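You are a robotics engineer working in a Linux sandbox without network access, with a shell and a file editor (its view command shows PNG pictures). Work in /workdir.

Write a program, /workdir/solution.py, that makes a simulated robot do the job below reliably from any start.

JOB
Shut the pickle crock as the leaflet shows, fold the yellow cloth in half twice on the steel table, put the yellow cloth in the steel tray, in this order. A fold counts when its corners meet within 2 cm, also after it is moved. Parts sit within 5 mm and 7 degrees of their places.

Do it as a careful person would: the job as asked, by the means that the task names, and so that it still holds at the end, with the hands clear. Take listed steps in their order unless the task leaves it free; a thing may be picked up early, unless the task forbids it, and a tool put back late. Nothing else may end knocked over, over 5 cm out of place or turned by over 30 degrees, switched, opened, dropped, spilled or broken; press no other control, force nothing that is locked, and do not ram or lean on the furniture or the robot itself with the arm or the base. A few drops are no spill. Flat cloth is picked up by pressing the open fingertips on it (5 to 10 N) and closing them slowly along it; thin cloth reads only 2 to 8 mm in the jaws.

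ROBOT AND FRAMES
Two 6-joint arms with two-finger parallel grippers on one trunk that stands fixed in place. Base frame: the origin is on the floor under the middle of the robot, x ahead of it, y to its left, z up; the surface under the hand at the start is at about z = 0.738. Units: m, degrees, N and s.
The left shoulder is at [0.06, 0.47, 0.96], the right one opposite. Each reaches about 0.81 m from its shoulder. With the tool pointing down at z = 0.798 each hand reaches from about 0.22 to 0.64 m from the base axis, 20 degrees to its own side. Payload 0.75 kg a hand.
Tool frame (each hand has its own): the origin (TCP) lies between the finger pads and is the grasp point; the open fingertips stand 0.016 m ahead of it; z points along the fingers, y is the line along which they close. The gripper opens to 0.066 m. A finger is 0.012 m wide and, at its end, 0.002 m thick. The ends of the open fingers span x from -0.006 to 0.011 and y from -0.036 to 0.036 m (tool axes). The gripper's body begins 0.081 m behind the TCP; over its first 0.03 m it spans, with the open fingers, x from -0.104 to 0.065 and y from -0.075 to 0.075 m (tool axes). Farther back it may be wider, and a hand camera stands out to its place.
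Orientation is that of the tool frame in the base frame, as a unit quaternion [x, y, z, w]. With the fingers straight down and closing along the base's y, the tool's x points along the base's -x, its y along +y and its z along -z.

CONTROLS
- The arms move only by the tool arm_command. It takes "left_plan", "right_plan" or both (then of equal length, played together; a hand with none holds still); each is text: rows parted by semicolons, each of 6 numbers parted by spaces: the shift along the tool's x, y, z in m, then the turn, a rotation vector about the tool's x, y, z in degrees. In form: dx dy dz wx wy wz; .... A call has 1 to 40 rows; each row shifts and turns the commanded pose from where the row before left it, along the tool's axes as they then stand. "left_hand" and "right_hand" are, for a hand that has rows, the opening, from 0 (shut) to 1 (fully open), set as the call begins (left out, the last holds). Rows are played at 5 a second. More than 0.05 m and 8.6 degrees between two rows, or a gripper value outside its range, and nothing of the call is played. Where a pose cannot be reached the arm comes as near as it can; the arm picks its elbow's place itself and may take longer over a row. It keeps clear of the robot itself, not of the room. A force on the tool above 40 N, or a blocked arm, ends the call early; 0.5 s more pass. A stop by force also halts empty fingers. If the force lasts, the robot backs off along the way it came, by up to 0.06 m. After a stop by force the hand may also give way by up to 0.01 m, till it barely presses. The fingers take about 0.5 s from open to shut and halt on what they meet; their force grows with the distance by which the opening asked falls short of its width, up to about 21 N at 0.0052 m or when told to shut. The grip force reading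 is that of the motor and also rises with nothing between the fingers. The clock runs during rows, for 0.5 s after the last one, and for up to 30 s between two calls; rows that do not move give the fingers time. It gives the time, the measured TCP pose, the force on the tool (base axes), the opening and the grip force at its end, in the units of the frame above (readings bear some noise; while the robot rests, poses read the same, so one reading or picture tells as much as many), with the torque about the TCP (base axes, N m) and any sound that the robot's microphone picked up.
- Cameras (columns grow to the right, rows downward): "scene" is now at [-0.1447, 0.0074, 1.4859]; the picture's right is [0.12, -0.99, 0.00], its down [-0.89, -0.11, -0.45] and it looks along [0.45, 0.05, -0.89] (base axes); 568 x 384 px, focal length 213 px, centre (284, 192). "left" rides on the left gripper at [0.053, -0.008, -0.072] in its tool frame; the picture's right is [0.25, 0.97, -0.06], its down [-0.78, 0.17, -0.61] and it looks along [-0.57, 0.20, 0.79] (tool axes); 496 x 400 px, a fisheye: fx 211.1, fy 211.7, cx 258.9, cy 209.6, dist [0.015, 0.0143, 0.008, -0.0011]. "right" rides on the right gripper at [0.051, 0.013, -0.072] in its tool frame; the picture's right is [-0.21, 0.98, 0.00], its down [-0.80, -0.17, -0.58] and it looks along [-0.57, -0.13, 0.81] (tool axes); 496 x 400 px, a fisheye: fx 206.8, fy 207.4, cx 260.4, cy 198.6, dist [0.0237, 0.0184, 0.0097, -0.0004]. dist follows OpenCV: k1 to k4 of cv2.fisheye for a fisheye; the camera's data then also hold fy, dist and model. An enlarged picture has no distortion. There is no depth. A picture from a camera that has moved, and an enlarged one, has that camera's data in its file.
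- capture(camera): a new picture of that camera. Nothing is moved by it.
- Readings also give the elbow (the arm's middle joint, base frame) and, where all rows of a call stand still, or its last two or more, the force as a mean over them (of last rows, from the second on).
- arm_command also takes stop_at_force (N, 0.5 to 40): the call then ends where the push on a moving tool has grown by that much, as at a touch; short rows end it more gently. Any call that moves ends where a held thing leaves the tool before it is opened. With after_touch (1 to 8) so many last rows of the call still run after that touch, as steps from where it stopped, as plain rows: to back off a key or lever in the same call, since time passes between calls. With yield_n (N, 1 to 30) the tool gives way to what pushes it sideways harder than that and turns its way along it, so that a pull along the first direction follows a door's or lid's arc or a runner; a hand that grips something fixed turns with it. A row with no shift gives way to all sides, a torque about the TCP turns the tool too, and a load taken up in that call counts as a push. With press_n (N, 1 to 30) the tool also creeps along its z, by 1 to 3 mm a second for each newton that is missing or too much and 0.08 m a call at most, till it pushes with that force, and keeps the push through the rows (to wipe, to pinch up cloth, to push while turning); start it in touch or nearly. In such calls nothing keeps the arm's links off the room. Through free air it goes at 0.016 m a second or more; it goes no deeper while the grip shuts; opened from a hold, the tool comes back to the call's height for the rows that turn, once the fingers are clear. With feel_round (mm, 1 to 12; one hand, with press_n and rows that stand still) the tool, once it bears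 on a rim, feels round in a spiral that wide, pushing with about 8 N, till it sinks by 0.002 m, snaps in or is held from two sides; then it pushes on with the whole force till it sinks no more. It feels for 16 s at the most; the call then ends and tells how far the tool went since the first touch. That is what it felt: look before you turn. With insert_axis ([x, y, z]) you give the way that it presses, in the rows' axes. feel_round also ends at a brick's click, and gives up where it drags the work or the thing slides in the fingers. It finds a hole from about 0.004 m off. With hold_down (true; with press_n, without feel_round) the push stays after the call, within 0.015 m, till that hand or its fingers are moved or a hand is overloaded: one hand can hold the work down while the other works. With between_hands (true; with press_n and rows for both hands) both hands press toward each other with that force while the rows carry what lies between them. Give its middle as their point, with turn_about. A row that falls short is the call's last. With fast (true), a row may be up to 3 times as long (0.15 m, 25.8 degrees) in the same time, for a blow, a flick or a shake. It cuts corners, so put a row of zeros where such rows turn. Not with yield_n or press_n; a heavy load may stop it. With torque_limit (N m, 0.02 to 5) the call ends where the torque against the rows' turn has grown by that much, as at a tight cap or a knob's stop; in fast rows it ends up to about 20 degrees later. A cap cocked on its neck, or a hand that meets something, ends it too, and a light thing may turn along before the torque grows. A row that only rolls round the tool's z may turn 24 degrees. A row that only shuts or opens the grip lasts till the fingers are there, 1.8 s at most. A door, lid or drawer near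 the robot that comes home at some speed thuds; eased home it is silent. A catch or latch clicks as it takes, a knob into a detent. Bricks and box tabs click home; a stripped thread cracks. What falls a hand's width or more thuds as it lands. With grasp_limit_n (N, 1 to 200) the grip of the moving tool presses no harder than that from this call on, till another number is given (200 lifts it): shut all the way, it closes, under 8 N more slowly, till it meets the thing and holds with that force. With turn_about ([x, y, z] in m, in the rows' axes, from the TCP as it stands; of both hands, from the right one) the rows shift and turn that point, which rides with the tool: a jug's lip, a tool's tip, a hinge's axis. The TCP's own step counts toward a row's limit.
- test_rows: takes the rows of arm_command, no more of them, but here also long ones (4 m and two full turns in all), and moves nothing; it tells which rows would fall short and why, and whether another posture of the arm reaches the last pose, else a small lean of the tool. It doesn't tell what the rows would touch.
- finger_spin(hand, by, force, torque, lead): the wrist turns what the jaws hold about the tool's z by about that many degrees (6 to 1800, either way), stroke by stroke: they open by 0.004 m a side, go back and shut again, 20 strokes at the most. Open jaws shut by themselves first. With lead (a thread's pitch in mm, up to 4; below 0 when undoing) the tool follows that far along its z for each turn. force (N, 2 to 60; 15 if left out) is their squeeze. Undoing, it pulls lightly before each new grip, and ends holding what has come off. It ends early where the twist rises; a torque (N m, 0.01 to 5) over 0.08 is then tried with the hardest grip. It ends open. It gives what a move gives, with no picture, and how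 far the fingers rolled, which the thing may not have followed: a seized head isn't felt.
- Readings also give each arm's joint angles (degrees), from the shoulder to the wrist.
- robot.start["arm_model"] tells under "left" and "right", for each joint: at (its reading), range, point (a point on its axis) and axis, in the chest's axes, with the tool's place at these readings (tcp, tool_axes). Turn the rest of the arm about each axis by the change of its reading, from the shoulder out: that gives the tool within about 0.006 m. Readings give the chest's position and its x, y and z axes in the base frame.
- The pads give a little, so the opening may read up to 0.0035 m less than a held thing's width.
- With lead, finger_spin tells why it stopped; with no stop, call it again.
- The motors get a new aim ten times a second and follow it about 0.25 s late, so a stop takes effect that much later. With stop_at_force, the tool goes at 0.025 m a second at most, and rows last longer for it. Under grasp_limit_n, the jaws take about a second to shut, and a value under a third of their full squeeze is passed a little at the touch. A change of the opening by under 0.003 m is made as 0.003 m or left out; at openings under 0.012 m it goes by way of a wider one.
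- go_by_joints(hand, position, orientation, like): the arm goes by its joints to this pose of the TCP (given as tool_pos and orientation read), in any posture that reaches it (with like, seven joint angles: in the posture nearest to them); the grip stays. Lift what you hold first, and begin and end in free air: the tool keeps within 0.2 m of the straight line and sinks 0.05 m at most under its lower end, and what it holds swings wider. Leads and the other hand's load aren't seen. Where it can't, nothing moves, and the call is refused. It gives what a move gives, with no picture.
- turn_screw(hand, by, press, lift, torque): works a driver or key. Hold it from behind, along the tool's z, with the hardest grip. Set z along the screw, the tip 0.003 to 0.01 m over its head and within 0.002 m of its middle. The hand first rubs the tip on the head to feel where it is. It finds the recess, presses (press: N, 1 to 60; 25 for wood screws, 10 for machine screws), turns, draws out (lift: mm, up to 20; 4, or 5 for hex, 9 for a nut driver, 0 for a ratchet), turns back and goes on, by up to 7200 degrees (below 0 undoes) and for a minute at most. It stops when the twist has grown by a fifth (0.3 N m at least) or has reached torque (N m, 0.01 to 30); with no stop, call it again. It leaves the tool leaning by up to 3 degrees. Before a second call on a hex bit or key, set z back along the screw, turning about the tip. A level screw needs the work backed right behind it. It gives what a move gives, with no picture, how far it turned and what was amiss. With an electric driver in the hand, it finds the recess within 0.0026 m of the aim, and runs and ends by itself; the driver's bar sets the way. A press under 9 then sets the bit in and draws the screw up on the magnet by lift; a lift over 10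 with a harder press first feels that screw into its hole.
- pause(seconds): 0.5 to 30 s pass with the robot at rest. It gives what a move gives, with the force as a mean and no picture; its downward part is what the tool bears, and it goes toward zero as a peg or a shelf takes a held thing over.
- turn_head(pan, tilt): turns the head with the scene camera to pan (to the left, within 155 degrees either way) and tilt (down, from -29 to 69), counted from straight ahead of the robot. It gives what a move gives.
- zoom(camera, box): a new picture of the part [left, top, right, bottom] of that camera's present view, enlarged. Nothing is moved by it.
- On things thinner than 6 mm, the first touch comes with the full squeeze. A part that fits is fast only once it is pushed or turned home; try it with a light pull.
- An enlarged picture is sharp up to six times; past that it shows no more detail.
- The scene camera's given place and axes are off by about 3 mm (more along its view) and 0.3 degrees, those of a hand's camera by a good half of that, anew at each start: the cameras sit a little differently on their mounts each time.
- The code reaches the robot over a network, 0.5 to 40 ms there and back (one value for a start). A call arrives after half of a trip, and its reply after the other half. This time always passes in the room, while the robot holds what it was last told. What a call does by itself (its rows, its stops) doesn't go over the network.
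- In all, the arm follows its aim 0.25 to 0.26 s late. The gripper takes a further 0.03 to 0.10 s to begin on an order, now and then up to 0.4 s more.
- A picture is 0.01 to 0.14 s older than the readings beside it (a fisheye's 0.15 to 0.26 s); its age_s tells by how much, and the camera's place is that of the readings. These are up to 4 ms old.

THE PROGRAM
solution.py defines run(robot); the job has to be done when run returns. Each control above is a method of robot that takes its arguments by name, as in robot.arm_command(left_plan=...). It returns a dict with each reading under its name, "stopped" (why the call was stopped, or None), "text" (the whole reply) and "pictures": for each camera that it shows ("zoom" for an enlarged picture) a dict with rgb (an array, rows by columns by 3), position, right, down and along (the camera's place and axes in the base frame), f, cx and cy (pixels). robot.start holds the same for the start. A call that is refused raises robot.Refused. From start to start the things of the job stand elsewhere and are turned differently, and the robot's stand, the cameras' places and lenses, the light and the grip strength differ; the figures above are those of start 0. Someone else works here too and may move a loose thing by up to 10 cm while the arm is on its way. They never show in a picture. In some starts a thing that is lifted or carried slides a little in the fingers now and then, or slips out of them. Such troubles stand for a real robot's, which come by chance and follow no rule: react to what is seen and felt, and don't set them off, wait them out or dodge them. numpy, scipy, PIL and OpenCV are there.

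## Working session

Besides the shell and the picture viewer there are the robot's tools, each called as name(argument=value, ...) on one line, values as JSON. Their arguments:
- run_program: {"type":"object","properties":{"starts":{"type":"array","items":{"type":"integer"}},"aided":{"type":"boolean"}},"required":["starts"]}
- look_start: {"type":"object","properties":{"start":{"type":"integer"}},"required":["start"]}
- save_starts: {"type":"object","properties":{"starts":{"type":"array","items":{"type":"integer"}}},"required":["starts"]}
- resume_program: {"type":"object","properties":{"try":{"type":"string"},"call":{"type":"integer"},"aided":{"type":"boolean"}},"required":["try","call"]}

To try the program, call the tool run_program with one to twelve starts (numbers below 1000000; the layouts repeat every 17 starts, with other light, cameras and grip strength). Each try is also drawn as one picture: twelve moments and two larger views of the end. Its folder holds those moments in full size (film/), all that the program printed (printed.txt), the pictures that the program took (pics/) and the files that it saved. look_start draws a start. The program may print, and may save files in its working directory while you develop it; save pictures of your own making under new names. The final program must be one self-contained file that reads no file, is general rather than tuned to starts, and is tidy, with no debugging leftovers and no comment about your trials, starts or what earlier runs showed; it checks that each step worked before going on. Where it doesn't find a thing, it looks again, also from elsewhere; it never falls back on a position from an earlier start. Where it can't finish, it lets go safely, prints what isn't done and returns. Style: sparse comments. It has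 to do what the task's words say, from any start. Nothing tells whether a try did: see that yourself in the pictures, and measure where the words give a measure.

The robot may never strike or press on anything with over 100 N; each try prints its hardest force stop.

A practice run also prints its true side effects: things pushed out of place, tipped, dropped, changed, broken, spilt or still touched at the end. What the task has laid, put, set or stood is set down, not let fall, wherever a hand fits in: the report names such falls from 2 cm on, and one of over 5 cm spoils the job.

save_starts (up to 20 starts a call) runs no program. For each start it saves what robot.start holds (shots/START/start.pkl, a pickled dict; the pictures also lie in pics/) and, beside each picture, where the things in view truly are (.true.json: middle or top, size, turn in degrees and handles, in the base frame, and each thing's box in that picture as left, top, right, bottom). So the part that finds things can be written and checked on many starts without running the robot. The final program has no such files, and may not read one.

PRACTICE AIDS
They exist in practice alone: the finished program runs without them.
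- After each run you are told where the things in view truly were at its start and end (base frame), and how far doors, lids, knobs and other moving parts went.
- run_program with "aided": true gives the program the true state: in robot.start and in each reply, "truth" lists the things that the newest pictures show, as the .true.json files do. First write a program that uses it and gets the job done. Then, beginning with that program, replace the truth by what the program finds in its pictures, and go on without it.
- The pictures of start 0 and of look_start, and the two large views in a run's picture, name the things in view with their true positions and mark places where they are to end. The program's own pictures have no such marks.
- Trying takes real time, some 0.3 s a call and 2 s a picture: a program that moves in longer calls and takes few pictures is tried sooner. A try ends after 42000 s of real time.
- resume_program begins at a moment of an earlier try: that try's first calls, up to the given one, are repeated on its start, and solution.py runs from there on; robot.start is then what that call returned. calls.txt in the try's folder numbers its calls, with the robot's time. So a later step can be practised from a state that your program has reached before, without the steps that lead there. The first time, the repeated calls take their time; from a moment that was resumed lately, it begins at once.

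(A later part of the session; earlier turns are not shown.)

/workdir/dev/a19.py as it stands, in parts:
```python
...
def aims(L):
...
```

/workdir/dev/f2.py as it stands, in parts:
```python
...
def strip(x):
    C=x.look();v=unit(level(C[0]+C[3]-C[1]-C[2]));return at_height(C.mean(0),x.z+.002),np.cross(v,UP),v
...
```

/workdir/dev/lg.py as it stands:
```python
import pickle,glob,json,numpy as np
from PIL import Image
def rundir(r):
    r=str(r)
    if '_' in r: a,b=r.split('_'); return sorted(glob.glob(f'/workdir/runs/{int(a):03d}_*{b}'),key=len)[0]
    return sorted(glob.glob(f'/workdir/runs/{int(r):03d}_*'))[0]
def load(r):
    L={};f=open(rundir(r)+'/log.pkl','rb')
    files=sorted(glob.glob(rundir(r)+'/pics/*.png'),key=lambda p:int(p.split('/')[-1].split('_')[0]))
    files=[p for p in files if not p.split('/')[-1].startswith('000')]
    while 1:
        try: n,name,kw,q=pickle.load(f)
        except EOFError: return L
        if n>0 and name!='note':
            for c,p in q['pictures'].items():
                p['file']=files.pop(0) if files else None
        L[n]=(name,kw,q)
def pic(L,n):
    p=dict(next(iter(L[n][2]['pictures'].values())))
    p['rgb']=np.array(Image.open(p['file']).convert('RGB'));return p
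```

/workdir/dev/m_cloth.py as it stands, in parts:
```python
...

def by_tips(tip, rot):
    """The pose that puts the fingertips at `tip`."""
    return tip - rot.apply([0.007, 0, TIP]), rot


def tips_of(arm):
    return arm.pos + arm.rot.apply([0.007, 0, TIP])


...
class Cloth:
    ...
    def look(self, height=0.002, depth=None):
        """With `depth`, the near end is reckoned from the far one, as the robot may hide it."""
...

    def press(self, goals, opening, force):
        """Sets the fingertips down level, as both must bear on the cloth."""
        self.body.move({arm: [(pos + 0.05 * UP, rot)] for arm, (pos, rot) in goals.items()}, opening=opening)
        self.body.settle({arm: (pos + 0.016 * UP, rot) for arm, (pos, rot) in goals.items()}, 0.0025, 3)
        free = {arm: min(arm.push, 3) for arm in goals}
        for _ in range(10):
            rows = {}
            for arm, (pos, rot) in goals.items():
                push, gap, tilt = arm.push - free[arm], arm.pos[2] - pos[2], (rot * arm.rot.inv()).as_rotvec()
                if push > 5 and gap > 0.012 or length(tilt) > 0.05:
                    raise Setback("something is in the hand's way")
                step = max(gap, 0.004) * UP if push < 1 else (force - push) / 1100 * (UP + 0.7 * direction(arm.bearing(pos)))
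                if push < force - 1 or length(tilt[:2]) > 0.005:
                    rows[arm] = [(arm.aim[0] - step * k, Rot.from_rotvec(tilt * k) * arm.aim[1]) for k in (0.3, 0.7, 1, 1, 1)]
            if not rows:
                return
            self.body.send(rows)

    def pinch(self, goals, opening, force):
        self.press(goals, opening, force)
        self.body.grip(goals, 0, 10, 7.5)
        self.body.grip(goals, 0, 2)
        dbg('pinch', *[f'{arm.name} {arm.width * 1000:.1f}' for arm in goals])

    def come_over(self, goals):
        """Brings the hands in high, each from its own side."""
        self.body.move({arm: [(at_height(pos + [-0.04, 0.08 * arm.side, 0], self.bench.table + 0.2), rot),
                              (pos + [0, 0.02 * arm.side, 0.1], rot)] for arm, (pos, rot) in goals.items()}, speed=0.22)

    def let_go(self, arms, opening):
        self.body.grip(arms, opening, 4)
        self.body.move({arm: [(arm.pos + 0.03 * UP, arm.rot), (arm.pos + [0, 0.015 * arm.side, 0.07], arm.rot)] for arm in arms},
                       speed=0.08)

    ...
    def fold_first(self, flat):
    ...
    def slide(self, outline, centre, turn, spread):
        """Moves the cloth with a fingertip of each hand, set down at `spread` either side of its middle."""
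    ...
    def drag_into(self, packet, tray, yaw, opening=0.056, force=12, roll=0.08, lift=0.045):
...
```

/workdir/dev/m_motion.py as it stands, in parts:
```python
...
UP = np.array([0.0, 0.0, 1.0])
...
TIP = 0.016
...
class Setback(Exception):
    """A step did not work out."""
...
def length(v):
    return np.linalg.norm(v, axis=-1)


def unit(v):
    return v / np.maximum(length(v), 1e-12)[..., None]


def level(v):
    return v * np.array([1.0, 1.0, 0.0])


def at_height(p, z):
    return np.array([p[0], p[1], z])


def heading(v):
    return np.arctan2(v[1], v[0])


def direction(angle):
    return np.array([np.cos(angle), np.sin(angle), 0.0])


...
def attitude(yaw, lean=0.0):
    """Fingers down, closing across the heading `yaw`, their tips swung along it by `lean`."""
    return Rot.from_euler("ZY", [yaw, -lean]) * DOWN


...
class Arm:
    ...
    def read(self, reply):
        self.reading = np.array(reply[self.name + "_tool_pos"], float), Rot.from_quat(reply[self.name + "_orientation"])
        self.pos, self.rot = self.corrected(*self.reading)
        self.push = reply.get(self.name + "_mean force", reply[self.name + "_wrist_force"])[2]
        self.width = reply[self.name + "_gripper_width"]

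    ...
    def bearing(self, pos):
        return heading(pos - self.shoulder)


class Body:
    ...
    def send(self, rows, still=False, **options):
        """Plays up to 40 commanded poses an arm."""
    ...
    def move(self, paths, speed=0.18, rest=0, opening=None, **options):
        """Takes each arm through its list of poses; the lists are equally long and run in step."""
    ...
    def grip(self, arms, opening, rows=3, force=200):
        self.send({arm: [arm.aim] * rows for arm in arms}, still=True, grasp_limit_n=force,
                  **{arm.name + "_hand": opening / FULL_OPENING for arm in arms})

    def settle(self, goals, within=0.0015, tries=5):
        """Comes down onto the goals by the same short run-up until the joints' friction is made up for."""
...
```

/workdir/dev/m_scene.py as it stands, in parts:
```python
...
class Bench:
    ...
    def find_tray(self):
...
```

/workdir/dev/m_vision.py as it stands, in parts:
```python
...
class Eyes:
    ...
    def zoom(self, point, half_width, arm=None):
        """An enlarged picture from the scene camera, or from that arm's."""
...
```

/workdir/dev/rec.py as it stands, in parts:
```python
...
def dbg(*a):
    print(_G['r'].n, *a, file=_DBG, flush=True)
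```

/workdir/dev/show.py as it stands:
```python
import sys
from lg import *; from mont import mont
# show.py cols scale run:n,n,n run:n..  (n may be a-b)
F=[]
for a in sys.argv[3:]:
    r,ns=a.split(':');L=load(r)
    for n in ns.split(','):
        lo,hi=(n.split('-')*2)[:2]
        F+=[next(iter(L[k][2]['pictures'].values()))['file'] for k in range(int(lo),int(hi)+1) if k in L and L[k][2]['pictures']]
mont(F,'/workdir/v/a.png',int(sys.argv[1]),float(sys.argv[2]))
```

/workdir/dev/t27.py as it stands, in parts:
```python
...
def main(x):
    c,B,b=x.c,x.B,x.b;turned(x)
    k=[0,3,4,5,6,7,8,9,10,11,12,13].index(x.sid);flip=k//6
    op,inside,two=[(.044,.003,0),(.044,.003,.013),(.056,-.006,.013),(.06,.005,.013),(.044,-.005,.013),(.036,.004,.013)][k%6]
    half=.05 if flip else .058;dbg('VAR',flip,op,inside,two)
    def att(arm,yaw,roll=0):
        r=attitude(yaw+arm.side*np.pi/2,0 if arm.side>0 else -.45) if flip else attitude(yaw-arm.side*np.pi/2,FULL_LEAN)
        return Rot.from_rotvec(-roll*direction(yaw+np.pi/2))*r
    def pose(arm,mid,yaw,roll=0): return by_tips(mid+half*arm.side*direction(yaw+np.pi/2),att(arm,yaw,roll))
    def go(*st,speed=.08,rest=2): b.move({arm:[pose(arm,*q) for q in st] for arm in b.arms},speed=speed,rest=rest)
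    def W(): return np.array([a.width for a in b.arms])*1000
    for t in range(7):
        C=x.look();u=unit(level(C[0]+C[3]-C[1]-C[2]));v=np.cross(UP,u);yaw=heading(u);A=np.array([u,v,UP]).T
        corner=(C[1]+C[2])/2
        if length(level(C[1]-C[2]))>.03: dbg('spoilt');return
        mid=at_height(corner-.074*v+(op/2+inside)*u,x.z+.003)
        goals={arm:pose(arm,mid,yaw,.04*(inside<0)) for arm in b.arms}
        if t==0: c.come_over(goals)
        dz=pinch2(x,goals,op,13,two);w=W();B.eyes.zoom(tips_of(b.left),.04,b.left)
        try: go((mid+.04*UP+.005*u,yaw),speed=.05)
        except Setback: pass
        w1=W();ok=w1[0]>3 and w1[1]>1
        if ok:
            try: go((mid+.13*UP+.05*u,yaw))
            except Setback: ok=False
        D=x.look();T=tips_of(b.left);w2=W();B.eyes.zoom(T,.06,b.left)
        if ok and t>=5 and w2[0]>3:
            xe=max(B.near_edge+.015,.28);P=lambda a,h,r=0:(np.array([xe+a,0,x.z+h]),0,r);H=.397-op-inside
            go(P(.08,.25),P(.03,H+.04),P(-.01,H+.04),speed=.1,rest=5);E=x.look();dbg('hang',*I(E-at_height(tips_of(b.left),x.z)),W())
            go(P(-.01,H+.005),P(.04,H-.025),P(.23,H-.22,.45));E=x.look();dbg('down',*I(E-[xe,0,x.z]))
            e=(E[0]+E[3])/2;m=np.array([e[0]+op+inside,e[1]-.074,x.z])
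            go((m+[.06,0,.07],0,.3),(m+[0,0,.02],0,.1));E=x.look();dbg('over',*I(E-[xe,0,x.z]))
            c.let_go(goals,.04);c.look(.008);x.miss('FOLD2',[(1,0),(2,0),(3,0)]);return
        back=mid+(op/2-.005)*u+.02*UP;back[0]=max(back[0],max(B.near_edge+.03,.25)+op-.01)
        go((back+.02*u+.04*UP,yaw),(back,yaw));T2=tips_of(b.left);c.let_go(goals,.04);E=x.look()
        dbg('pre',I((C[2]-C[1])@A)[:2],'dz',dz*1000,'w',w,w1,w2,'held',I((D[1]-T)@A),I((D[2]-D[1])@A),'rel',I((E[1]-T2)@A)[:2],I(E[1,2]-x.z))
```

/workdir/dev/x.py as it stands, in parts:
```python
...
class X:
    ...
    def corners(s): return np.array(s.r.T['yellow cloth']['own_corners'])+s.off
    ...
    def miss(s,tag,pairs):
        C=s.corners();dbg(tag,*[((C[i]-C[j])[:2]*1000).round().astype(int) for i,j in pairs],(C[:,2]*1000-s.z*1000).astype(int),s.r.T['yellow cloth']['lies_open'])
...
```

```bash
cd /workdir/dev
python - <<'E'
s=open('m_motion.py').read()
s=s.replace("""        self.push = reply.get(self.name + "_mean force", reply[self.name + "_wrist_force"])[2]
""","""        self.force = np.array(reply.get(self.name + "_mean force", reply[self.name + "_wrist_force"]))
        self.push, self.torque = self.force[2], np.array(reply[self.name + "_ft_torque"])
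""")
open('m_motion.py','w').write(s)
s=open('m_cloth.py').read()
a=s.index("    def press(self");b=s.index("    def pinch(self")
s=s[:a]+'''    def press(self, goals, opening, force):
        """Sets the fingertips down and rolls each hand until both of them bear alike."""
        self.body.move({arm: [(pos + 0.05 * UP, rot)] for arm, (pos, rot) in goals.items()}, opening=opening)
        self.body.settle({arm: (pos + 0.016 * UP, rot) for arm, (pos, rot) in goals.items()}, 0.0025, 3)
        free = {arm: min(arm.push, 3) for arm in goals}
        for count in range(16):
            rows = {}
            for arm, (pos, rot) in goals.items():
                push, gap, tilt = arm.push - free[arm], arm.pos[2] - pos[2], (rot * arm.rot.inv()).as_rotvec()
                if push > 5 and gap > 0.012 or length(tilt) > 0.15:
                    raise Setback("something is in the hand's way")
                step = max(gap, 0.004) * UP if push < 1 else (force - push) / 1100 * (UP + 0.7 * direction(arm.bearing(pos)))
                axis = unit(np.cross(rot.apply([0, 1, 0]), UP))
                uneven = (arm.torque + np.cross(arm.pos - tips_of(arm), arm.force)) @ axis if opening > 0.01 else 0
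                if push > 0.6 * force and uneven:
                    tilt += (0.035 * uneven - tilt @ axis) * axis
                if push < force - 1 or abs(uneven) > 0.05:
                    rows[arm] = [(arm.aim[0] - step * k, Rot.from_rotvec(tilt * k) * arm.aim[1]) for k in (0.3, 0.7, 1, 1, 1)]
            if not rows:
                return
            self.body.send(rows)

'''+s[b:]
open('m_cloth.py','w').write(s)
s=open('t27.py').read()
s=s.replace("""    k=[0,3,4,5,6,7,8,9,10,11,12,13].index(x.sid);flip=k//6
    op,inside,two=[(.044,.003,0),(.044,.003,.013),(.056,-.006,.013),(.06,.005,.013),(.044,-.005,.013),(.036,.004,.013)][k%6]
    half=.05 if flip else .058;dbg('VAR',flip,op,inside,two)""","""    k=[0,5,10,11,12,15].index(x.sid);flip=k%2;two=0
    half=.05 if flip else .058;dbg('VAR',flip)""")
s=s.replace("""        C=x.look();u=""","""        op,inside=[(.044,.007),(.044,-.005),(.056,-.005)][(k//2+t)%3]
        C=x.look();u=""")
s=s.replace("corner-.074*v","corner-.077*v").replace("op,13,two","op,14,two").replace("dbg('pre',","dbg(op,inside,'pre',").replace("'dz',dz*1000,'w',w,w1,w2","'w',w,w2").replace("t>=5","t>=4")
open('t27.py','w').write(s)
E
./mk t27.py
```

```text
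(no output)
```

run_program(starts=[0,5,10,11,12,15], aided=true)

```text
start 0: the program ran to its end; ended at 198 s after 130 calls; force stops 0; side effects: none; picture: runs/037_start0/film.png
truly, at the start (base frame, m): wooden disc middle [0.398, 0.345, 0.767], turned -89.0 degrees; stone ring middle [0.528, 0.217, 0.755], turned -78.0 degrees; stone ring middle [0.599, 0.233, 0.752], turned -84.0 degrees; crock lid middle [0.32, 0.242, 0.767], turned -89.0 degrees; yellow cloth middle [0.428, -0.04, 0.739], its own corners [[0.29, 0.163, 0.739], [0.27, -0.233, 0.743], [0.568, -0.244, 0.739], [0.584, 0.153, 0.739]], 100% lying open; steel table top [0.585, -0.041, 0.738], turned -89.0 degrees; cloth tray top [0.464, -0.397, 0.742], turned -103.0 degrees; crock work board middle [0.423, 0.291, 0.742], turned -89.0 degrees; pickle crock middle [0.525, 0.335, 0.796], turned -89.0 degrees
truly, at the end (base frame, m): wooden disc middle [0.398, 0.345, 0.767], turned -89.0 degrees; stone ring middle [0.528, 0.217, 0.755], turned -78.0 degrees; stone ring middle [0.599, 0.233, 0.752], turned -84.0 degrees; crock lid middle [0.32, 0.242, 0.767], turned -89.0 degrees; yellow cloth middle [0.412, -0.01, 0.741], its own corners [[0.605, 0.061, 0.74], [0.225, 0.051, 0.752], [0.226, 0.052, 0.744], [0.611, 0.057, 0.739]], 49% lying open; steel table top [0.585, -0.041, 0.738], turned -89.0 degrees; crock work board middle [0.423, 0.291, 0.742], turned -89.0 degrees; steel tray middle [0.464, -0.397, 0.749], turned -103.0 degrees; pickle crock middle [0.525, 0.335, 0.796], turned -89.0 degrees

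start 5: the program ran to its end; ended at 292 s after 186 calls; force stops 1, the hardest at 67 N; side effects: drying cloth is still touched; picture: runs/037_start5/film.png
truly, at the start (base frame, m): wooden disc middle [0.353, 0.369, 0.775], turned -75.0 degrees; stone ring middle [0.469, 0.216, 0.763], turned -86.0 degrees; stone ring middle [0.568, 0.213, 0.763], turned -21.0 degrees; crock lid middle [0.326, 0.231, 0.775], turned -86.0 degrees; yellow cloth middle [0.465, -0.062, 0.747], its own corners [[0.312, 0.13, 0.747], [0.324, -0.267, 0.751], [0.622, -0.254, 0.747], [0.606, 0.143, 0.748]], 100% lying open; steel table top [0.605, -0.038, 0.746], turned -86.0 degrees; cloth tray top [0.458, -0.4, 0.75], turned -92.0 degrees; crock work board middle [0.426, 0.285, 0.75], turned -86.0 degrees; pickle crock middle [0.526, 0.334, 0.804], turned -86.0 degrees; pickle crock leaflet middle [0.733, -0.114, 0.879], turned -83.0 degrees
truly, at the end (base frame, m): wooden disc middle [0.353, 0.369, 0.775], turned -75.0 degrees; stone ring middle [0.469, 0.216, 0.763], turned -86.0 degrees; stone ring middle [0.568, 0.213, 0.763], turned -21.0 degrees; crock lid middle [0.326, 0.231, 0.775], turned -86.0 degrees; yellow cloth middle [0.401, -0.02, 0.747], its own corners [[0.595, 0.048, 0.749], [0.221, 0.049, 0.729], [0.232, 0.053, 0.743], [0.598, 0.047, 0.747]], 48% lying open; steel table top [0.605, -0.038, 0.746], turned -86.0 degrees; crock work board middle [0.426, 0.285, 0.75], turned -86.0 degrees; steel tray middle [0.458, -0.4, 0.757], turned -92.0 degrees; pickle crock middle [0.526, 0.334, 0.804], turned -86.0 degrees

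start 10: the program ran to its end; ended at 166 s after 106 calls; force stops 0; side effects: drying cloth is still touched; picture: runs/037_start10/film.png
truly, at the start (base frame, m): wooden disc middle [0.352, 0.491, 0.768], turned -148.0 degrees; stone ring middle [0.457, 0.341, 0.756], turned -83.0 degrees; stone ring middle [0.591, 0.335, 0.755], turned -127.0 degrees; crock lid middle [0.313, 0.35, 0.768], turned -83.0 degrees; yellow cloth middle [0.447, 0.067, 0.74], its own corners [[0.281, 0.248, 0.74], [0.319, -0.146, 0.744], [0.615, -0.114, 0.74], [0.574, 0.281, 0.741]], 100% lying open; steel table top [0.603, 0.094, 0.74], turned -83.0 degrees; cloth tray top [0.457, -0.294, 0.743], turned -89.0 degrees; pickle crock middle [0.508, 0.462, 0.797], turned -83.0 degrees; crock work board middle [0.411, 0.408, 0.743], turned -83.0 degrees; steel tray middle [0.457, -0.294, 0.75], turned -89.0 degrees
truly, at the end (base frame, m): wooden disc middle [0.352, 0.491, 0.768], turned -148.0 degrees; stone ring middle [0.457, 0.341, 0.756], turned -83.0 degrees; stone ring middle [0.591, 0.335, 0.755], turned -127.0 degrees; crock lid middle [0.313, 0.35, 0.768], turned -83.0 degrees; yellow cloth middle [0.452, 0.032, 0.742], its own corners [[0.644, 0.105, 0.741], [0.261, 0.094, 0.748], [0.269, 0.095, 0.74], [0.648, 0.102, 0.74]], 50% lying open; steel table top [0.603, 0.094, 0.74], turned -83.0 degrees; steel tray middle [0.457, -0.294, 0.75], turned -89.0 degrees; crock work board middle [0.411, 0.408, 0.743], turned -83.0 degrees; pickle crock middle [0.508, 0.462, 0.797], turned -83.0 degrees

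start 11: the program ran to its end; ended at 340 s after 218 calls; force stops 0; side effects: drying cloth is still touched; picture: runs/037_start11/film.png
truly, at the start (base frame, m): wooden disc middle [0.419, 0.402, 0.776], turned -52.0 degrees; stone ring middle [0.464, 0.201, 0.764], turned -52.0 degrees; stone ring middle [0.698, 0.21, 0.756], turned 47.0 degrees; crock lid middle [0.37, 0.258, 0.776], turned -94.0 degrees; yellow cloth middle [0.448, -0.043, 0.749], its own corners [[0.315, 0.163, 0.749], [0.285, -0.232, 0.752], [0.582, -0.251, 0.749], [0.609, 0.146, 0.749]], 100% lying open; steel table top [0.607, -0.048, 0.748], turned -94.0 degrees; cloth tray top [0.466, -0.378, 0.752], turned -105.0 degrees; steel tray middle [0.466, -0.378, 0.759], turned -105.0 degrees; crock work board middle [0.477, 0.297, 0.752], turned -94.0 degrees
truly, at the end (base frame, m): wooden disc middle [0.419, 0.402, 0.776], turned -52.0 degrees; stone ring middle [0.464, 0.201, 0.764], turned -52.0 degrees; stone ring middle [0.698, 0.21, 0.756], turned 47.0 degrees; crock lid middle [0.37, 0.258, 0.776], turned -94.0 degrees; yellow cloth middle [0.32, 0.013, 1.054], its own corners [[0.323, 0.121, 0.959], [0.312, 0.073, 1.117], [0.314, 0.077, 1.104], [0.328, 0.105, 0.934]], 8% lying open; steel table top [0.607, -0.048, 0.748], turned -94.0 degrees; cloth tray top [0.466, -0.378, 0.752], turned -105.0 degrees

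start 12: the program ran to its end; ended at 210 s after 136 calls; force stops 0; side effects: none; picture: runs/037_start12/film.png
truly, at the start (base frame, m): wooden disc middle [0.475, 0.447, 0.778], turned -96.0 degrees; stone ring middle [0.501, 0.3, 0.766], turned -44.0 degrees; stone ring middle [0.732, 0.301, 0.758], turned 173.0 degrees; crock lid middle [0.385, 0.355, 0.778], turned -96.0 degrees; yellow cloth middle [0.446, 0.055, 0.75], its own corners [[0.313, 0.261, 0.75], [0.285, -0.135, 0.754], [0.582, -0.153, 0.75], [0.607, 0.244, 0.751]], 100% lying open; steel table top [0.61, 0.04, 0.75], turned -96.0 degrees; cloth tray top [0.449, -0.284, 0.754], turned -106.0 degrees; crock work board middle [0.493, 0.39, 0.754], turned -96.0 degrees; steel tray middle [0.449, -0.284, 0.761], turned -106.0 degrees; pickle crock middle [0.6, 0.421, 0.807], turned -96.0 degrees
truly, at the end (base frame, m): wooden disc middle [0.475, 0.447, 0.778], turned -96.0 degrees; stone ring middle [0.501, 0.3, 0.766], turned -44.0 degrees; stone ring middle [0.732, 0.301, 0.758], turned 173.0 degrees; crock lid middle [0.385, 0.355, 0.778], turned -96.0 degrees; yellow cloth middle [0.431, 0.032, 0.754], its own corners [[0.621, 0.113, 0.75], [0.244, 0.094, 0.755], [0.252, 0.098, 0.758], [0.633, 0.091, 0.751]], 50% lying open; steel table top [0.61, 0.04, 0.75], turned -96.0 degrees; steel tray middle [0.449, -0.284, 0.761], turned -106.0 degrees; crock work board middle [0.493, 0.39, 0.754], turned -96.0 degrees

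start 15: the program ran to its end; ended at 301 s after 196 calls; force stops 0; side effects: none; picture: runs/037_start15/film.png
truly, at the start (base frame, m): wooden disc middle [0.378, 0.405, 0.765], turned -88.0 degrees; stone ring middle [0.437, 0.264, 0.753], turned -109.0 degrees; stone ring middle [0.518, 0.269, 0.753], turned -73.0 degrees; crock lid middle [0.302, 0.3, 0.765], turned -88.0 degrees; yellow cloth middle [0.397, 0.006, 0.737], its own corners [[0.24, 0.195, 0.737], [0.259, -0.201, 0.741], [0.556, -0.184, 0.737], [0.535, 0.213, 0.738]], 100% lying open; steel table top [0.572, 0.021, 0.736], turned -88.0 degrees; cloth tray top [0.423, -0.313, 0.74], turned -85.0 degrees; pickle crock middle [0.506, 0.396, 0.794], turned -88.0 degrees; crock work board middle [0.404, 0.35, 0.74], turned -88.0 degrees; steel tray middle [0.423, -0.313, 0.747], turned -85.0 degrees
truly, at the end (base frame, m): wooden disc middle [0.378, 0.405, 0.765], turned -88.0 degrees; stone ring middle [0.437, 0.264, 0.753], turned -109.0 degrees; stone ring middle [0.518, 0.269, 0.753], turned -73.0 degrees; crock lid middle [0.302, 0.3, 0.765], turned -88.0 degrees; yellow cloth middle [0.378, -0.007, 0.744], its own corners [[0.541, 0.054, 0.739], [0.336, 0.055, 0.74], [0.306, 0.061, 0.75], [0.547, 0.049, 0.737]], 36% lying open; steel table top [0.572, 0.021, 0.736], turned -88.0 degrees; cloth tray top [0.423, -0.313, 0.74], turned -85.0 degrees; steel tray middle [0.423, -0.313, 0.747], turned -85.0 degrees; crock work board middle [0.404, 0.35, 0.74], turned -88.0 degrees; pickle crock middle [0.506, 0.396, 0.794], turned -88.0 degrees; pickle crock leaflet middle [0.732, -0.032, 0.869], turned -85.0 degrees
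```

```bash
cd /workdir/dev; EX='calib\|look\|pinched\|rim\|grasp\|slid\|hang 0' ./dd 37 0 5 10 11 12 15 | tr -s ' ' | sed 's/\[ /[/g' | cut -c1-220
```

```text
== 0
41 pinch left 2.4 right 2.2
52 FOLD1 [8 5] [3 2] [2 8 1 1] 0.51
67 VAR 0
95 0.044 0.007 pre [2 -3] w [2.2 6.7] [2.2 1.9] held [-21 19 12] [-27 -13 -45] rel [-61 24] 6
119 STOP stopped in row 5 (right hand): the held thing left the tool; the commanded pose is now the measured one
125 0.044 -0.005 pre [-5 -3] w [7. 6.2] [4.9 0. ] held [-6 12 18] [-8 0 -16] rel [-69 21] 14
130 STOP ["left hand out of reach, approached as far as the arm can: row 1 (row 1: the arm would meet the robot's body; short by 0.006 m and 0.0 degrees)"]
130 send:171 < press:631 < pinch2:807 < main:830 < run:797 Setback('a pose is out of reach')
== 5
48 pinch left 2.3 right 7.6
75 pinch left 3.4 right 2.3
86 FOLD1 [5 3] [6 0] [2 8 1 1] 0.51
99 VAR 1
121 0.044 0.007 pre [0 -6] w [2.3 6.8] [2.3 4.2] held [-24 21 0] [6 1 -14] rel [-61 29] 6
152 0.044 -0.005 pre [23 -2] w [8.4 3.8] [3.8 3.4] held [-18 17 -4] [15 3 3] rel [-64 23] 2
173 STOP stopped in row 2 (right hand): the force on the tool passed its limit at 67 N (the readings are from after the stop); the commanded pose is now the measured one
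181 0.056 -0.005 pre [20 0] w [3.4 35. ] [3. 35.3] held [-16 24 1] [13 1 23] rel [-100 40] -20
186 STOP ["right hand out of reach, approached as far as the arm can: row 3 (row 3: the arm would meet the robot's body; short by 0.005 m and 0.0 degrees)"]
186 send:171 < press:631 < pinch2:807 < main:830 < run:797 Setback('a pose is out of reach')
== 10
40 pinch left 2.1 right 3.2
51 FOLD1 [4 4] [2 1] [2 8 1 1] 0.51
66 VAR 0
90 0.044 -0.005 pre [1 -2] w [2.9 3.1] [2.9 2.9] held [-8 17 8] [-2 -6 -15] rel [-65 8] 7
106 press:621 < pinch2:807 < main:830 < run:797 Setback("something is in the hand's way")
== 11
48 pinch left 2.6 right 2.2
59 FOLD1 [4 3] [2 1] [1 7 1 1] 0.51
72 VAR 1
103 0.044 -0.005 pre [1 -2] w [5.6 10.4] [4. 10.2] held [-1 23 9] [1 -6 1] rel [-62 32] 8
134 0.056 -0.005 pre [0 -8] w [7.2 6.8] [5.6 6.4] held [-8 29 14] [8 -5 -5] rel [49 26] 19
163 0.044 0.007 pre [-19 -1] w [6.2 6.2] [6. 3.2] held [0 20 11] [-17 46 -138] rel [-39 50] 17
191 0.044 -0.005 pre [-1 0] w [3.2 7.6] [2.4 6.8] held [-31 18 -17] [-9 -8 -8] rel [-48 11] 17
218 STOP ['left hand out of reach, approached as far as the arm can: row 14 (row 14: joint 5 at its end (1 is at the shoulder); short by 0.006 m and 0.0 degrees)']
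218 send:171 < move:190 < go:820 < main:840 < run:797 Setback('a pose is out of reach')
== 12
47 pinch left 7.8 right 4.6
58 FOLD1 [23 10] [5 5] [0 7 0 1] 0.51
72 VAR 0
102 0.056 -0.005 pre [5 -5] w [3.5 0. ] [3.2 0. ] held [-20 12 13] [1 -3 -8] rel [-74 23] 12
132 0.044 0.007 pre [10 -6] w [7.8 0. ] [3.5 0. ] held [-14 23 12] [2 -1 -7] rel [-72 21] 5
136 STOP ["left hand out of reach, approached as far as the arm can: row 2 (row 2: the arm would meet the robot's body; short by 0.007 m and 0.0 degrees)"]
136 send:171 < press:631 < pinch2:807 < main:830 < run:797 Setback('a pose is out of reach')
== 15
48 pinch left 2.0 right 7.9
59 FOLD1 [6 3] [3 1] [2 7 1 1] 0.51
73 VAR 1
105 0.056 -0.005 pre [1 -2] w [4.6 4. ] [4.6 4. ] held [-6 28 4] [1 -5 -6] rel [-46 31] 1
135 0.044 0.007 pre [22 0] w [4. 6.2] [3.7 4.8] held [-9 26 -32] [5 -2 30] rel [-39 27] 1
165 0.044 -0.005 pre [10 1] w [4.6 3.1] [4.6 2.9] held [-14 7 -49] [4 21 39] rel [0 11] 1
195 0.056 -0.005 pre [-23 14] w [6.8 7. ] [2.2 3.5] held [-7 17 -29] [-24 10 11] rel [-15 17] 4
196 spoilt
```

```bash
cd /workdir/dev; cat > a20.py <<'E'
from a19 import *
r,h,lo,hi=sys.argv[1],sys.argv[2],int(sys.argv[3]),int(sys.argv[4])
L=load(r);A=aims(L)
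for m in range(lo,hi+1):
    if m not in A: continue
    q=L[m][2];R=Rot.from_quat(q[h+'_orientation']);y=R.apply([0,1,0]);ax=unit(np.cross(y,UP));F=np.array(q.get(h+'_mean force',q[h+'_wrist_force']));T=np.array(q[h+'_ft_torque'])
    print(m,'z %.1f roll %.2f lag %.2f Fz %.1f Fy %.1f tq %.2f tip %.2f w %.1f'%(q[h+'_tool_pos'][2]*1000,np.degrees(np.arcsin(y[2])),np.degrees((A[m][h][1]*R.inv()).as_rotvec()@ax),F[2],F@y,T@ax,(T-np.cross(R.apply([.007,0,.016]),F))@ax,q[h+'_gripper_width']*1000))
E
python a20.py 37_start0 left 69 84; python a20.py 37_start12 left 28 47; python show.py 6 0.42 37_start0:80-92,112-122 37_start10:80-87 | tail -1
```

```text
69 z 862.4 roll 0.82 lag -0.02 Fz 1.6 Fy -2.0 tq -0.07 tip -0.04 w 4.3
70 z 812.8 roll 1.10 lag -0.14 Fz 0.9 Fy -1.3 tq -0.04 tip -0.02 w 44.3
71 z 780.1 roll 1.62 lag -0.51 Fz 2.2 Fy -1.3 tq -0.07 tip -0.05 w 44.3
72 z 781.2 roll 1.58 lag -0.47 Fz 2.0 Fy -1.0 tq -0.06 tip -0.04 w 44.3
73 z 763.4 roll 0.91 lag -0.27 Fz 2.2 Fy -2.3 tq 0.03 tip 0.07 w 44.3
74 z 762.1 roll 1.71 lag -0.80 Fz 2.2 Fy -0.0 tq -0.10 tip -0.10 w 44.3
75 z 760.0 roll 1.37 lag -0.94 Fz 5.5 Fy -1.9 tq 0.03 tip 0.06 w 44.3
76 z 759.6 roll 1.66 lag -1.40 Fz 12.1 Fy 0.1 tq -0.15 tip -0.15 w 44.3
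77 z 759.6 roll 1.60 lag -1.63 Fz 14.0 Fy -0.5 tq -0.12 tip -0.11 w 44.3
78 z 759.6 roll 1.67 lag -1.91 Fz 15.0 Fy -1.3 tq -0.15 tip -0.13 w 44.3
79 z 759.6 roll 1.43 lag -1.93 Fz 16.7 Fy -0.4 tq -0.06 tip -0.05 w 44.3
80 z 759.6 roll 1.43 lag -1.93 Fz 16.7 Fy -0.8 tq -0.01 tip 0.00 w 44.3
81 z 759.6 roll 1.43 lag -1.93 Fz 16.7 Fy -0.6 tq -0.01 tip -0.00 w 44.3
82 z 759.6 roll 1.43 lag -1.93 Fz 17.0 Fy -0.2 tq -0.02 tip -0.02 w 44.3
83 z 759.6 roll 1.43 lag -1.93 Fz 17.6 Fy -0.8 tq -0.02 tip -0.01 w 44.3
84 z 759.6 roll 1.43 lag -1.93 Fz 17.0 Fy -0.6 tq -0.02 tip -0.01 w 44.3
28 z 784.5 roll 1.92 lag -0.61 Fz 1.7 Fy 0.9 tq -0.06 tip -0.08 w 42.0
29 z 781.5 roll 1.93 lag -0.62 Fz 1.6 Fy 0.4 tq -0.06 tip -0.07 w 42.0
30 z 765.7 roll 1.09 lag -0.40 Fz 4.4 Fy -3.9 tq -0.02 tip 0.04 w 41.8
31 z 765.8 roll 2.29 lag -1.38 Fz 14.8 Fy 1.7 tq -0.43 tip -0.45 w 42.3
32 z 765.4 roll 1.12 lag -1.14 Fz 9.4 Fy -2.5 tq 0.08 tip 0.12 w 42.0
33 z 765.4 roll 1.29 lag -1.07 Fz 13.8 Fy 1.8 tq -0.35 tip -0.38 w 42.0
34 z 765.4 roll 1.12 lag -1.65 Fz 10.3 Fy -1.8 tq 0.08 tip 0.11 w 42.0
35 z 765.4 roll 1.20 lag -1.53 Fz 11.4 Fy -0.0 tq -0.10 tip -0.10 w 42.0
36 z 765.3 roll 1.20 lag -1.73 Fz 15.0 Fy 1.5 tq -0.23 tip -0.25 w 42.0
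37 z 765.5 roll 0.77 lag -1.79 Fz 11.0 Fy -1.6 tq 0.32 tip 0.35 w 42.3
38 z 765.4 roll 1.26 lag -1.58 Fz 14.9 Fy 0.3 tq -0.17 tip -0.18 w 42.0
39 z 765.4 roll 0.95 lag -1.59 Fz 11.8 Fy -1.8 tq 0.28 tip 0.31 w 42.0
40 z 765.2 roll 1.12 lag -1.13 Fz 13.7 Fy 1.0 tq -0.10 tip -0.11 w 41.8
41 z 765.2 roll 1.11 lag -1.34 Fz 13.1 Fy 1.8 tq -0.07 tip -0.09 w 41.8
42 z 765.2 roll 1.11 lag -1.51 Fz 12.9 Fy 1.3 tq -0.04 tip -0.06 w 42.0
43 z 765.2 roll 1.11 lag -1.51 Fz 12.7 Fy 1.4 tq -0.08 tip -0.10 w 42.0
44 z 765.3 roll 0.95 lag -1.53 Fz 9.9 Fy -2.2 tq 0.16 tip 0.19 w 42.0
45 z 765.3 roll 1.45 lag -1.65 Fz 15.2 Fy 1.1 tq -0.29 tip -0.31 w 42.0
46 z 765.3 roll 1.61 lag -1.80 Fz 12.6 Fy 0.9 tq -0.10 tip -0.12 w 7.8
47 z 765.3 roll 1.61 lag -1.80 Fz 12.1 Fy 1.1 tq -0.08 tip -0.10 w 7.8
```

View /workdir/v/a.png

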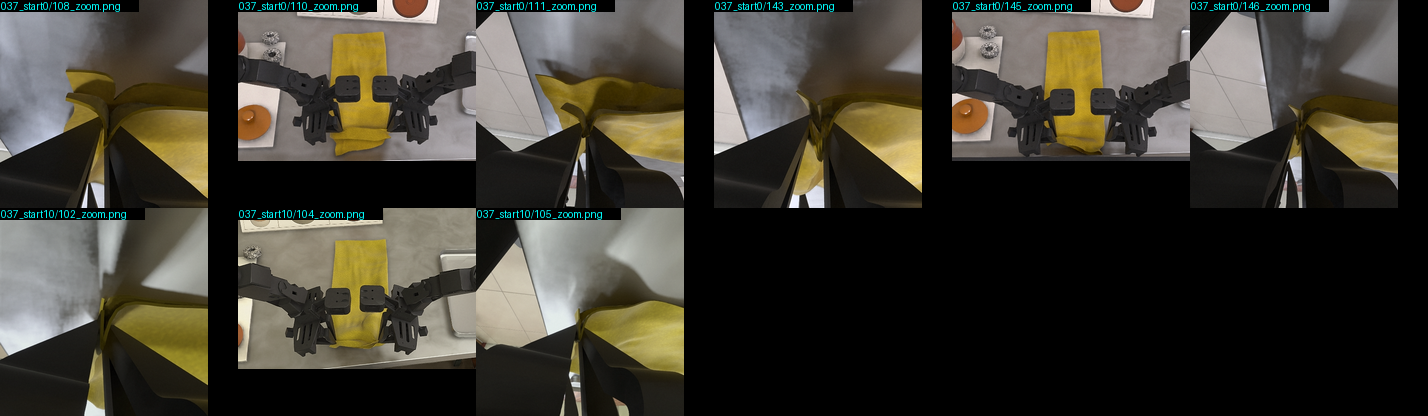

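```bash
cd /workdir/dev
python - <<'E'
s=open('m_cloth.py').read()
a=s.index("    def press(self");b=s.index("    def pinch(self")
s=s[:a]+'''    def press(self, goals, opening, force):
        """Sets the fingertips down and rolls each hand until both of them bear alike."""
        self.body.move({arm: [(pos + 0.05 * UP, rot)] for arm, (pos, rot) in goals.items()}, opening=opening)
        self.body.settle({arm: (pos + 0.016 * UP, rot) for arm, (pos, rot) in goals.items()}, 0.0025, 3)
        free, bearing = {arm: min(arm.push, 3) for arm in goals}, set()
        for _ in range(12):
            rows = {}
            for arm, (pos, rot) in goals.items():
                push, gap, tilt = arm.push - free[arm], arm.pos[2] - pos[2], (rot * arm.rot.inv()).as_rotvec()
                if push > 5 and gap > 0.012 or length(tilt) > 0.15:
                    raise Setback("something is in the hand's way")
                step = max(gap, 0.004) * UP if push < 1 else (force - push) / 1100 * (UP + 0.7 * direction(arm.bearing(pos)))
                if arm in bearing or push > force - 1 and length(tilt[:2]) < 0.012:
                    bearing.add(arm)
                    axis = unit(np.cross(rot.apply([0, 1, 0]), UP))
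                    if abs(arm.torque @ axis) < 0.1 or opening < 0.01:
                        continue
                    step, tilt = 0, 0.014 * (arm.torque @ axis) * axis
                rows[arm] = [(arm.aim[0] - step * k, Rot.from_rotvec(tilt * k) * arm.aim[1]) for k in (0.3, 0.7, 1, 1, 1)]
            if not rows:
                return
            self.body.send(rows)

'''+s[b:]
s=s.replace('''def by_tips(tip, rot):
    """The pose that puts the fingertips at `tip`."""
    return tip - rot.apply([0.007, 0, TIP]), rot


def tips_of(arm):
    return arm.pos + arm.rot.apply([0.007, 0, TIP])
''','''def by_tips(tip, rot):
    """The pose that puts the fingertips' lower corners at `tip`."""
    return tip - rot.apply([0.0025 - np.clip(0.05 * rot.apply([1, 0, 0])[2], -0.0045, 0.0045), 0, TIP]), rot


def tips_of(arm):
    return 2 * arm.pos - by_tips(arm.pos, arm.rot)[0]
''')
open('m_cloth.py','w').write(s)
E
cat > t28.py <<'E'
def I(v): return (np.array(v)*1000).round().astype(int)
def turned(x):
    c,B=x.c,x.B;flat=c.look()
    c.fold_first(flat);strip=c.look(.004);x.miss('FOLD1',[(3,0),(2,1)])
    X=max(B.near_edge+.035,.245)+.198;xm=min(X,.44);strip.centre=strip.centre+(xm-X)*strip.aside
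    c.slide(strip,np.array([xm,np.clip(.5*flat.centre[1],-.02,.03),strip.centre[2]]),-np.pi/2-.08-strip.yaw,.095*strip.aside-.04*strip.ahead)
    return c.look(.004,.394)
def main(x):
    c,B,b=x.c,x.B,x.b;turned(x);half=.053;op,gap=.044,.005
    def pose(arm,mid,yaw,roll=0): return by_tips(mid+half*arm.side*direction(yaw+np.pi/2),Rot.from_rotvec(-roll*direction(yaw+np.pi/2))*attitude(yaw+arm.side*np.pi/2,-.46))
    def go(*st,speed=.08,rest=2): b.move({arm:[pose(arm,*q) for q in st] for arm in b.arms},speed=speed,rest=rest)
    def W(): return np.array([a.width for a in b.arms])*1000
    for t in range(3):
        C=x.look();u=unit(level(C[0]+C[3]-C[1]-C[2]));v=np.cross(UP,u);yaw=heading(u);A=np.array([u,v,UP]).T
        mid=at_height((C[1]+C[2])/2-.074*v+(op/2-gap)*u,x.z+.002)
        goals={arm:pose(arm,mid,yaw,.04) for arm in b.arms}
        if t==0: c.come_over(goals)
        c.pinch(goals,op,14)
        for a in b.arms: B.eyes.zoom(tips_of(a),.04,a)
        try: go((mid+.04*UP+.005*u,yaw),speed=.05)
        except Setback: pass
        w=W();D=x.look();dbg('pre',I((C[2]-C[1])@A)[:2],w,'held',I((D[1]-tips_of(b.left))@A),I((D[2]-D[1])@A))
        if w[0]>2.7 and w[1]>1: break
        go((mid+.015*UP,yaw));c.let_go(goals,.04)
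    xe=max(B.near_edge+.02,.27);P=lambda a,h,r=0:(np.array([xe+a,0,x.z+h]),0,r);H=.397-op+gap
    def log(tag): E=x.look();dbg(tag,'T',I(tips_of(b.left)-[xe,0,x.z]),*I(E[[0,3,2,1]]-[xe,0,x.z]),W());return E
    go(P(.1,.2),P(.06,H+.025),P(-.01,H+.025),speed=.1,rest=5);log('hang')
    go(P(-.01,H+.005),P(.035,H-.025),P(.23,H-.22,.4));E=log('down')
    e=(E[0]+E[3])/2;m=np.array([e[0]+op-gap,e[1]-.074,x.z])
    go((m+[.06,0,.07],0,.25),(m+[0,0,.022],0,0));log('over')
    b.grip(goals,.04,4);log('open');go((m+[-.01,0,.06],0,0));c.let_go(goals,.04);log('free');p=c.look(.008);x.miss('FOLD2',[(3,0),(2,0),(1,0)])
    tray=B.find_tray();c.drag_into(p,*tray,.06,14,.07);c.look(.012);C=x.corners()@Rot.from_euler('z',tray[1]).as_matrix();dbg('TRAY',*I(C[[3,2,1]]-C[0]))
E
./mk t28.py
```

```text
(no output)
```

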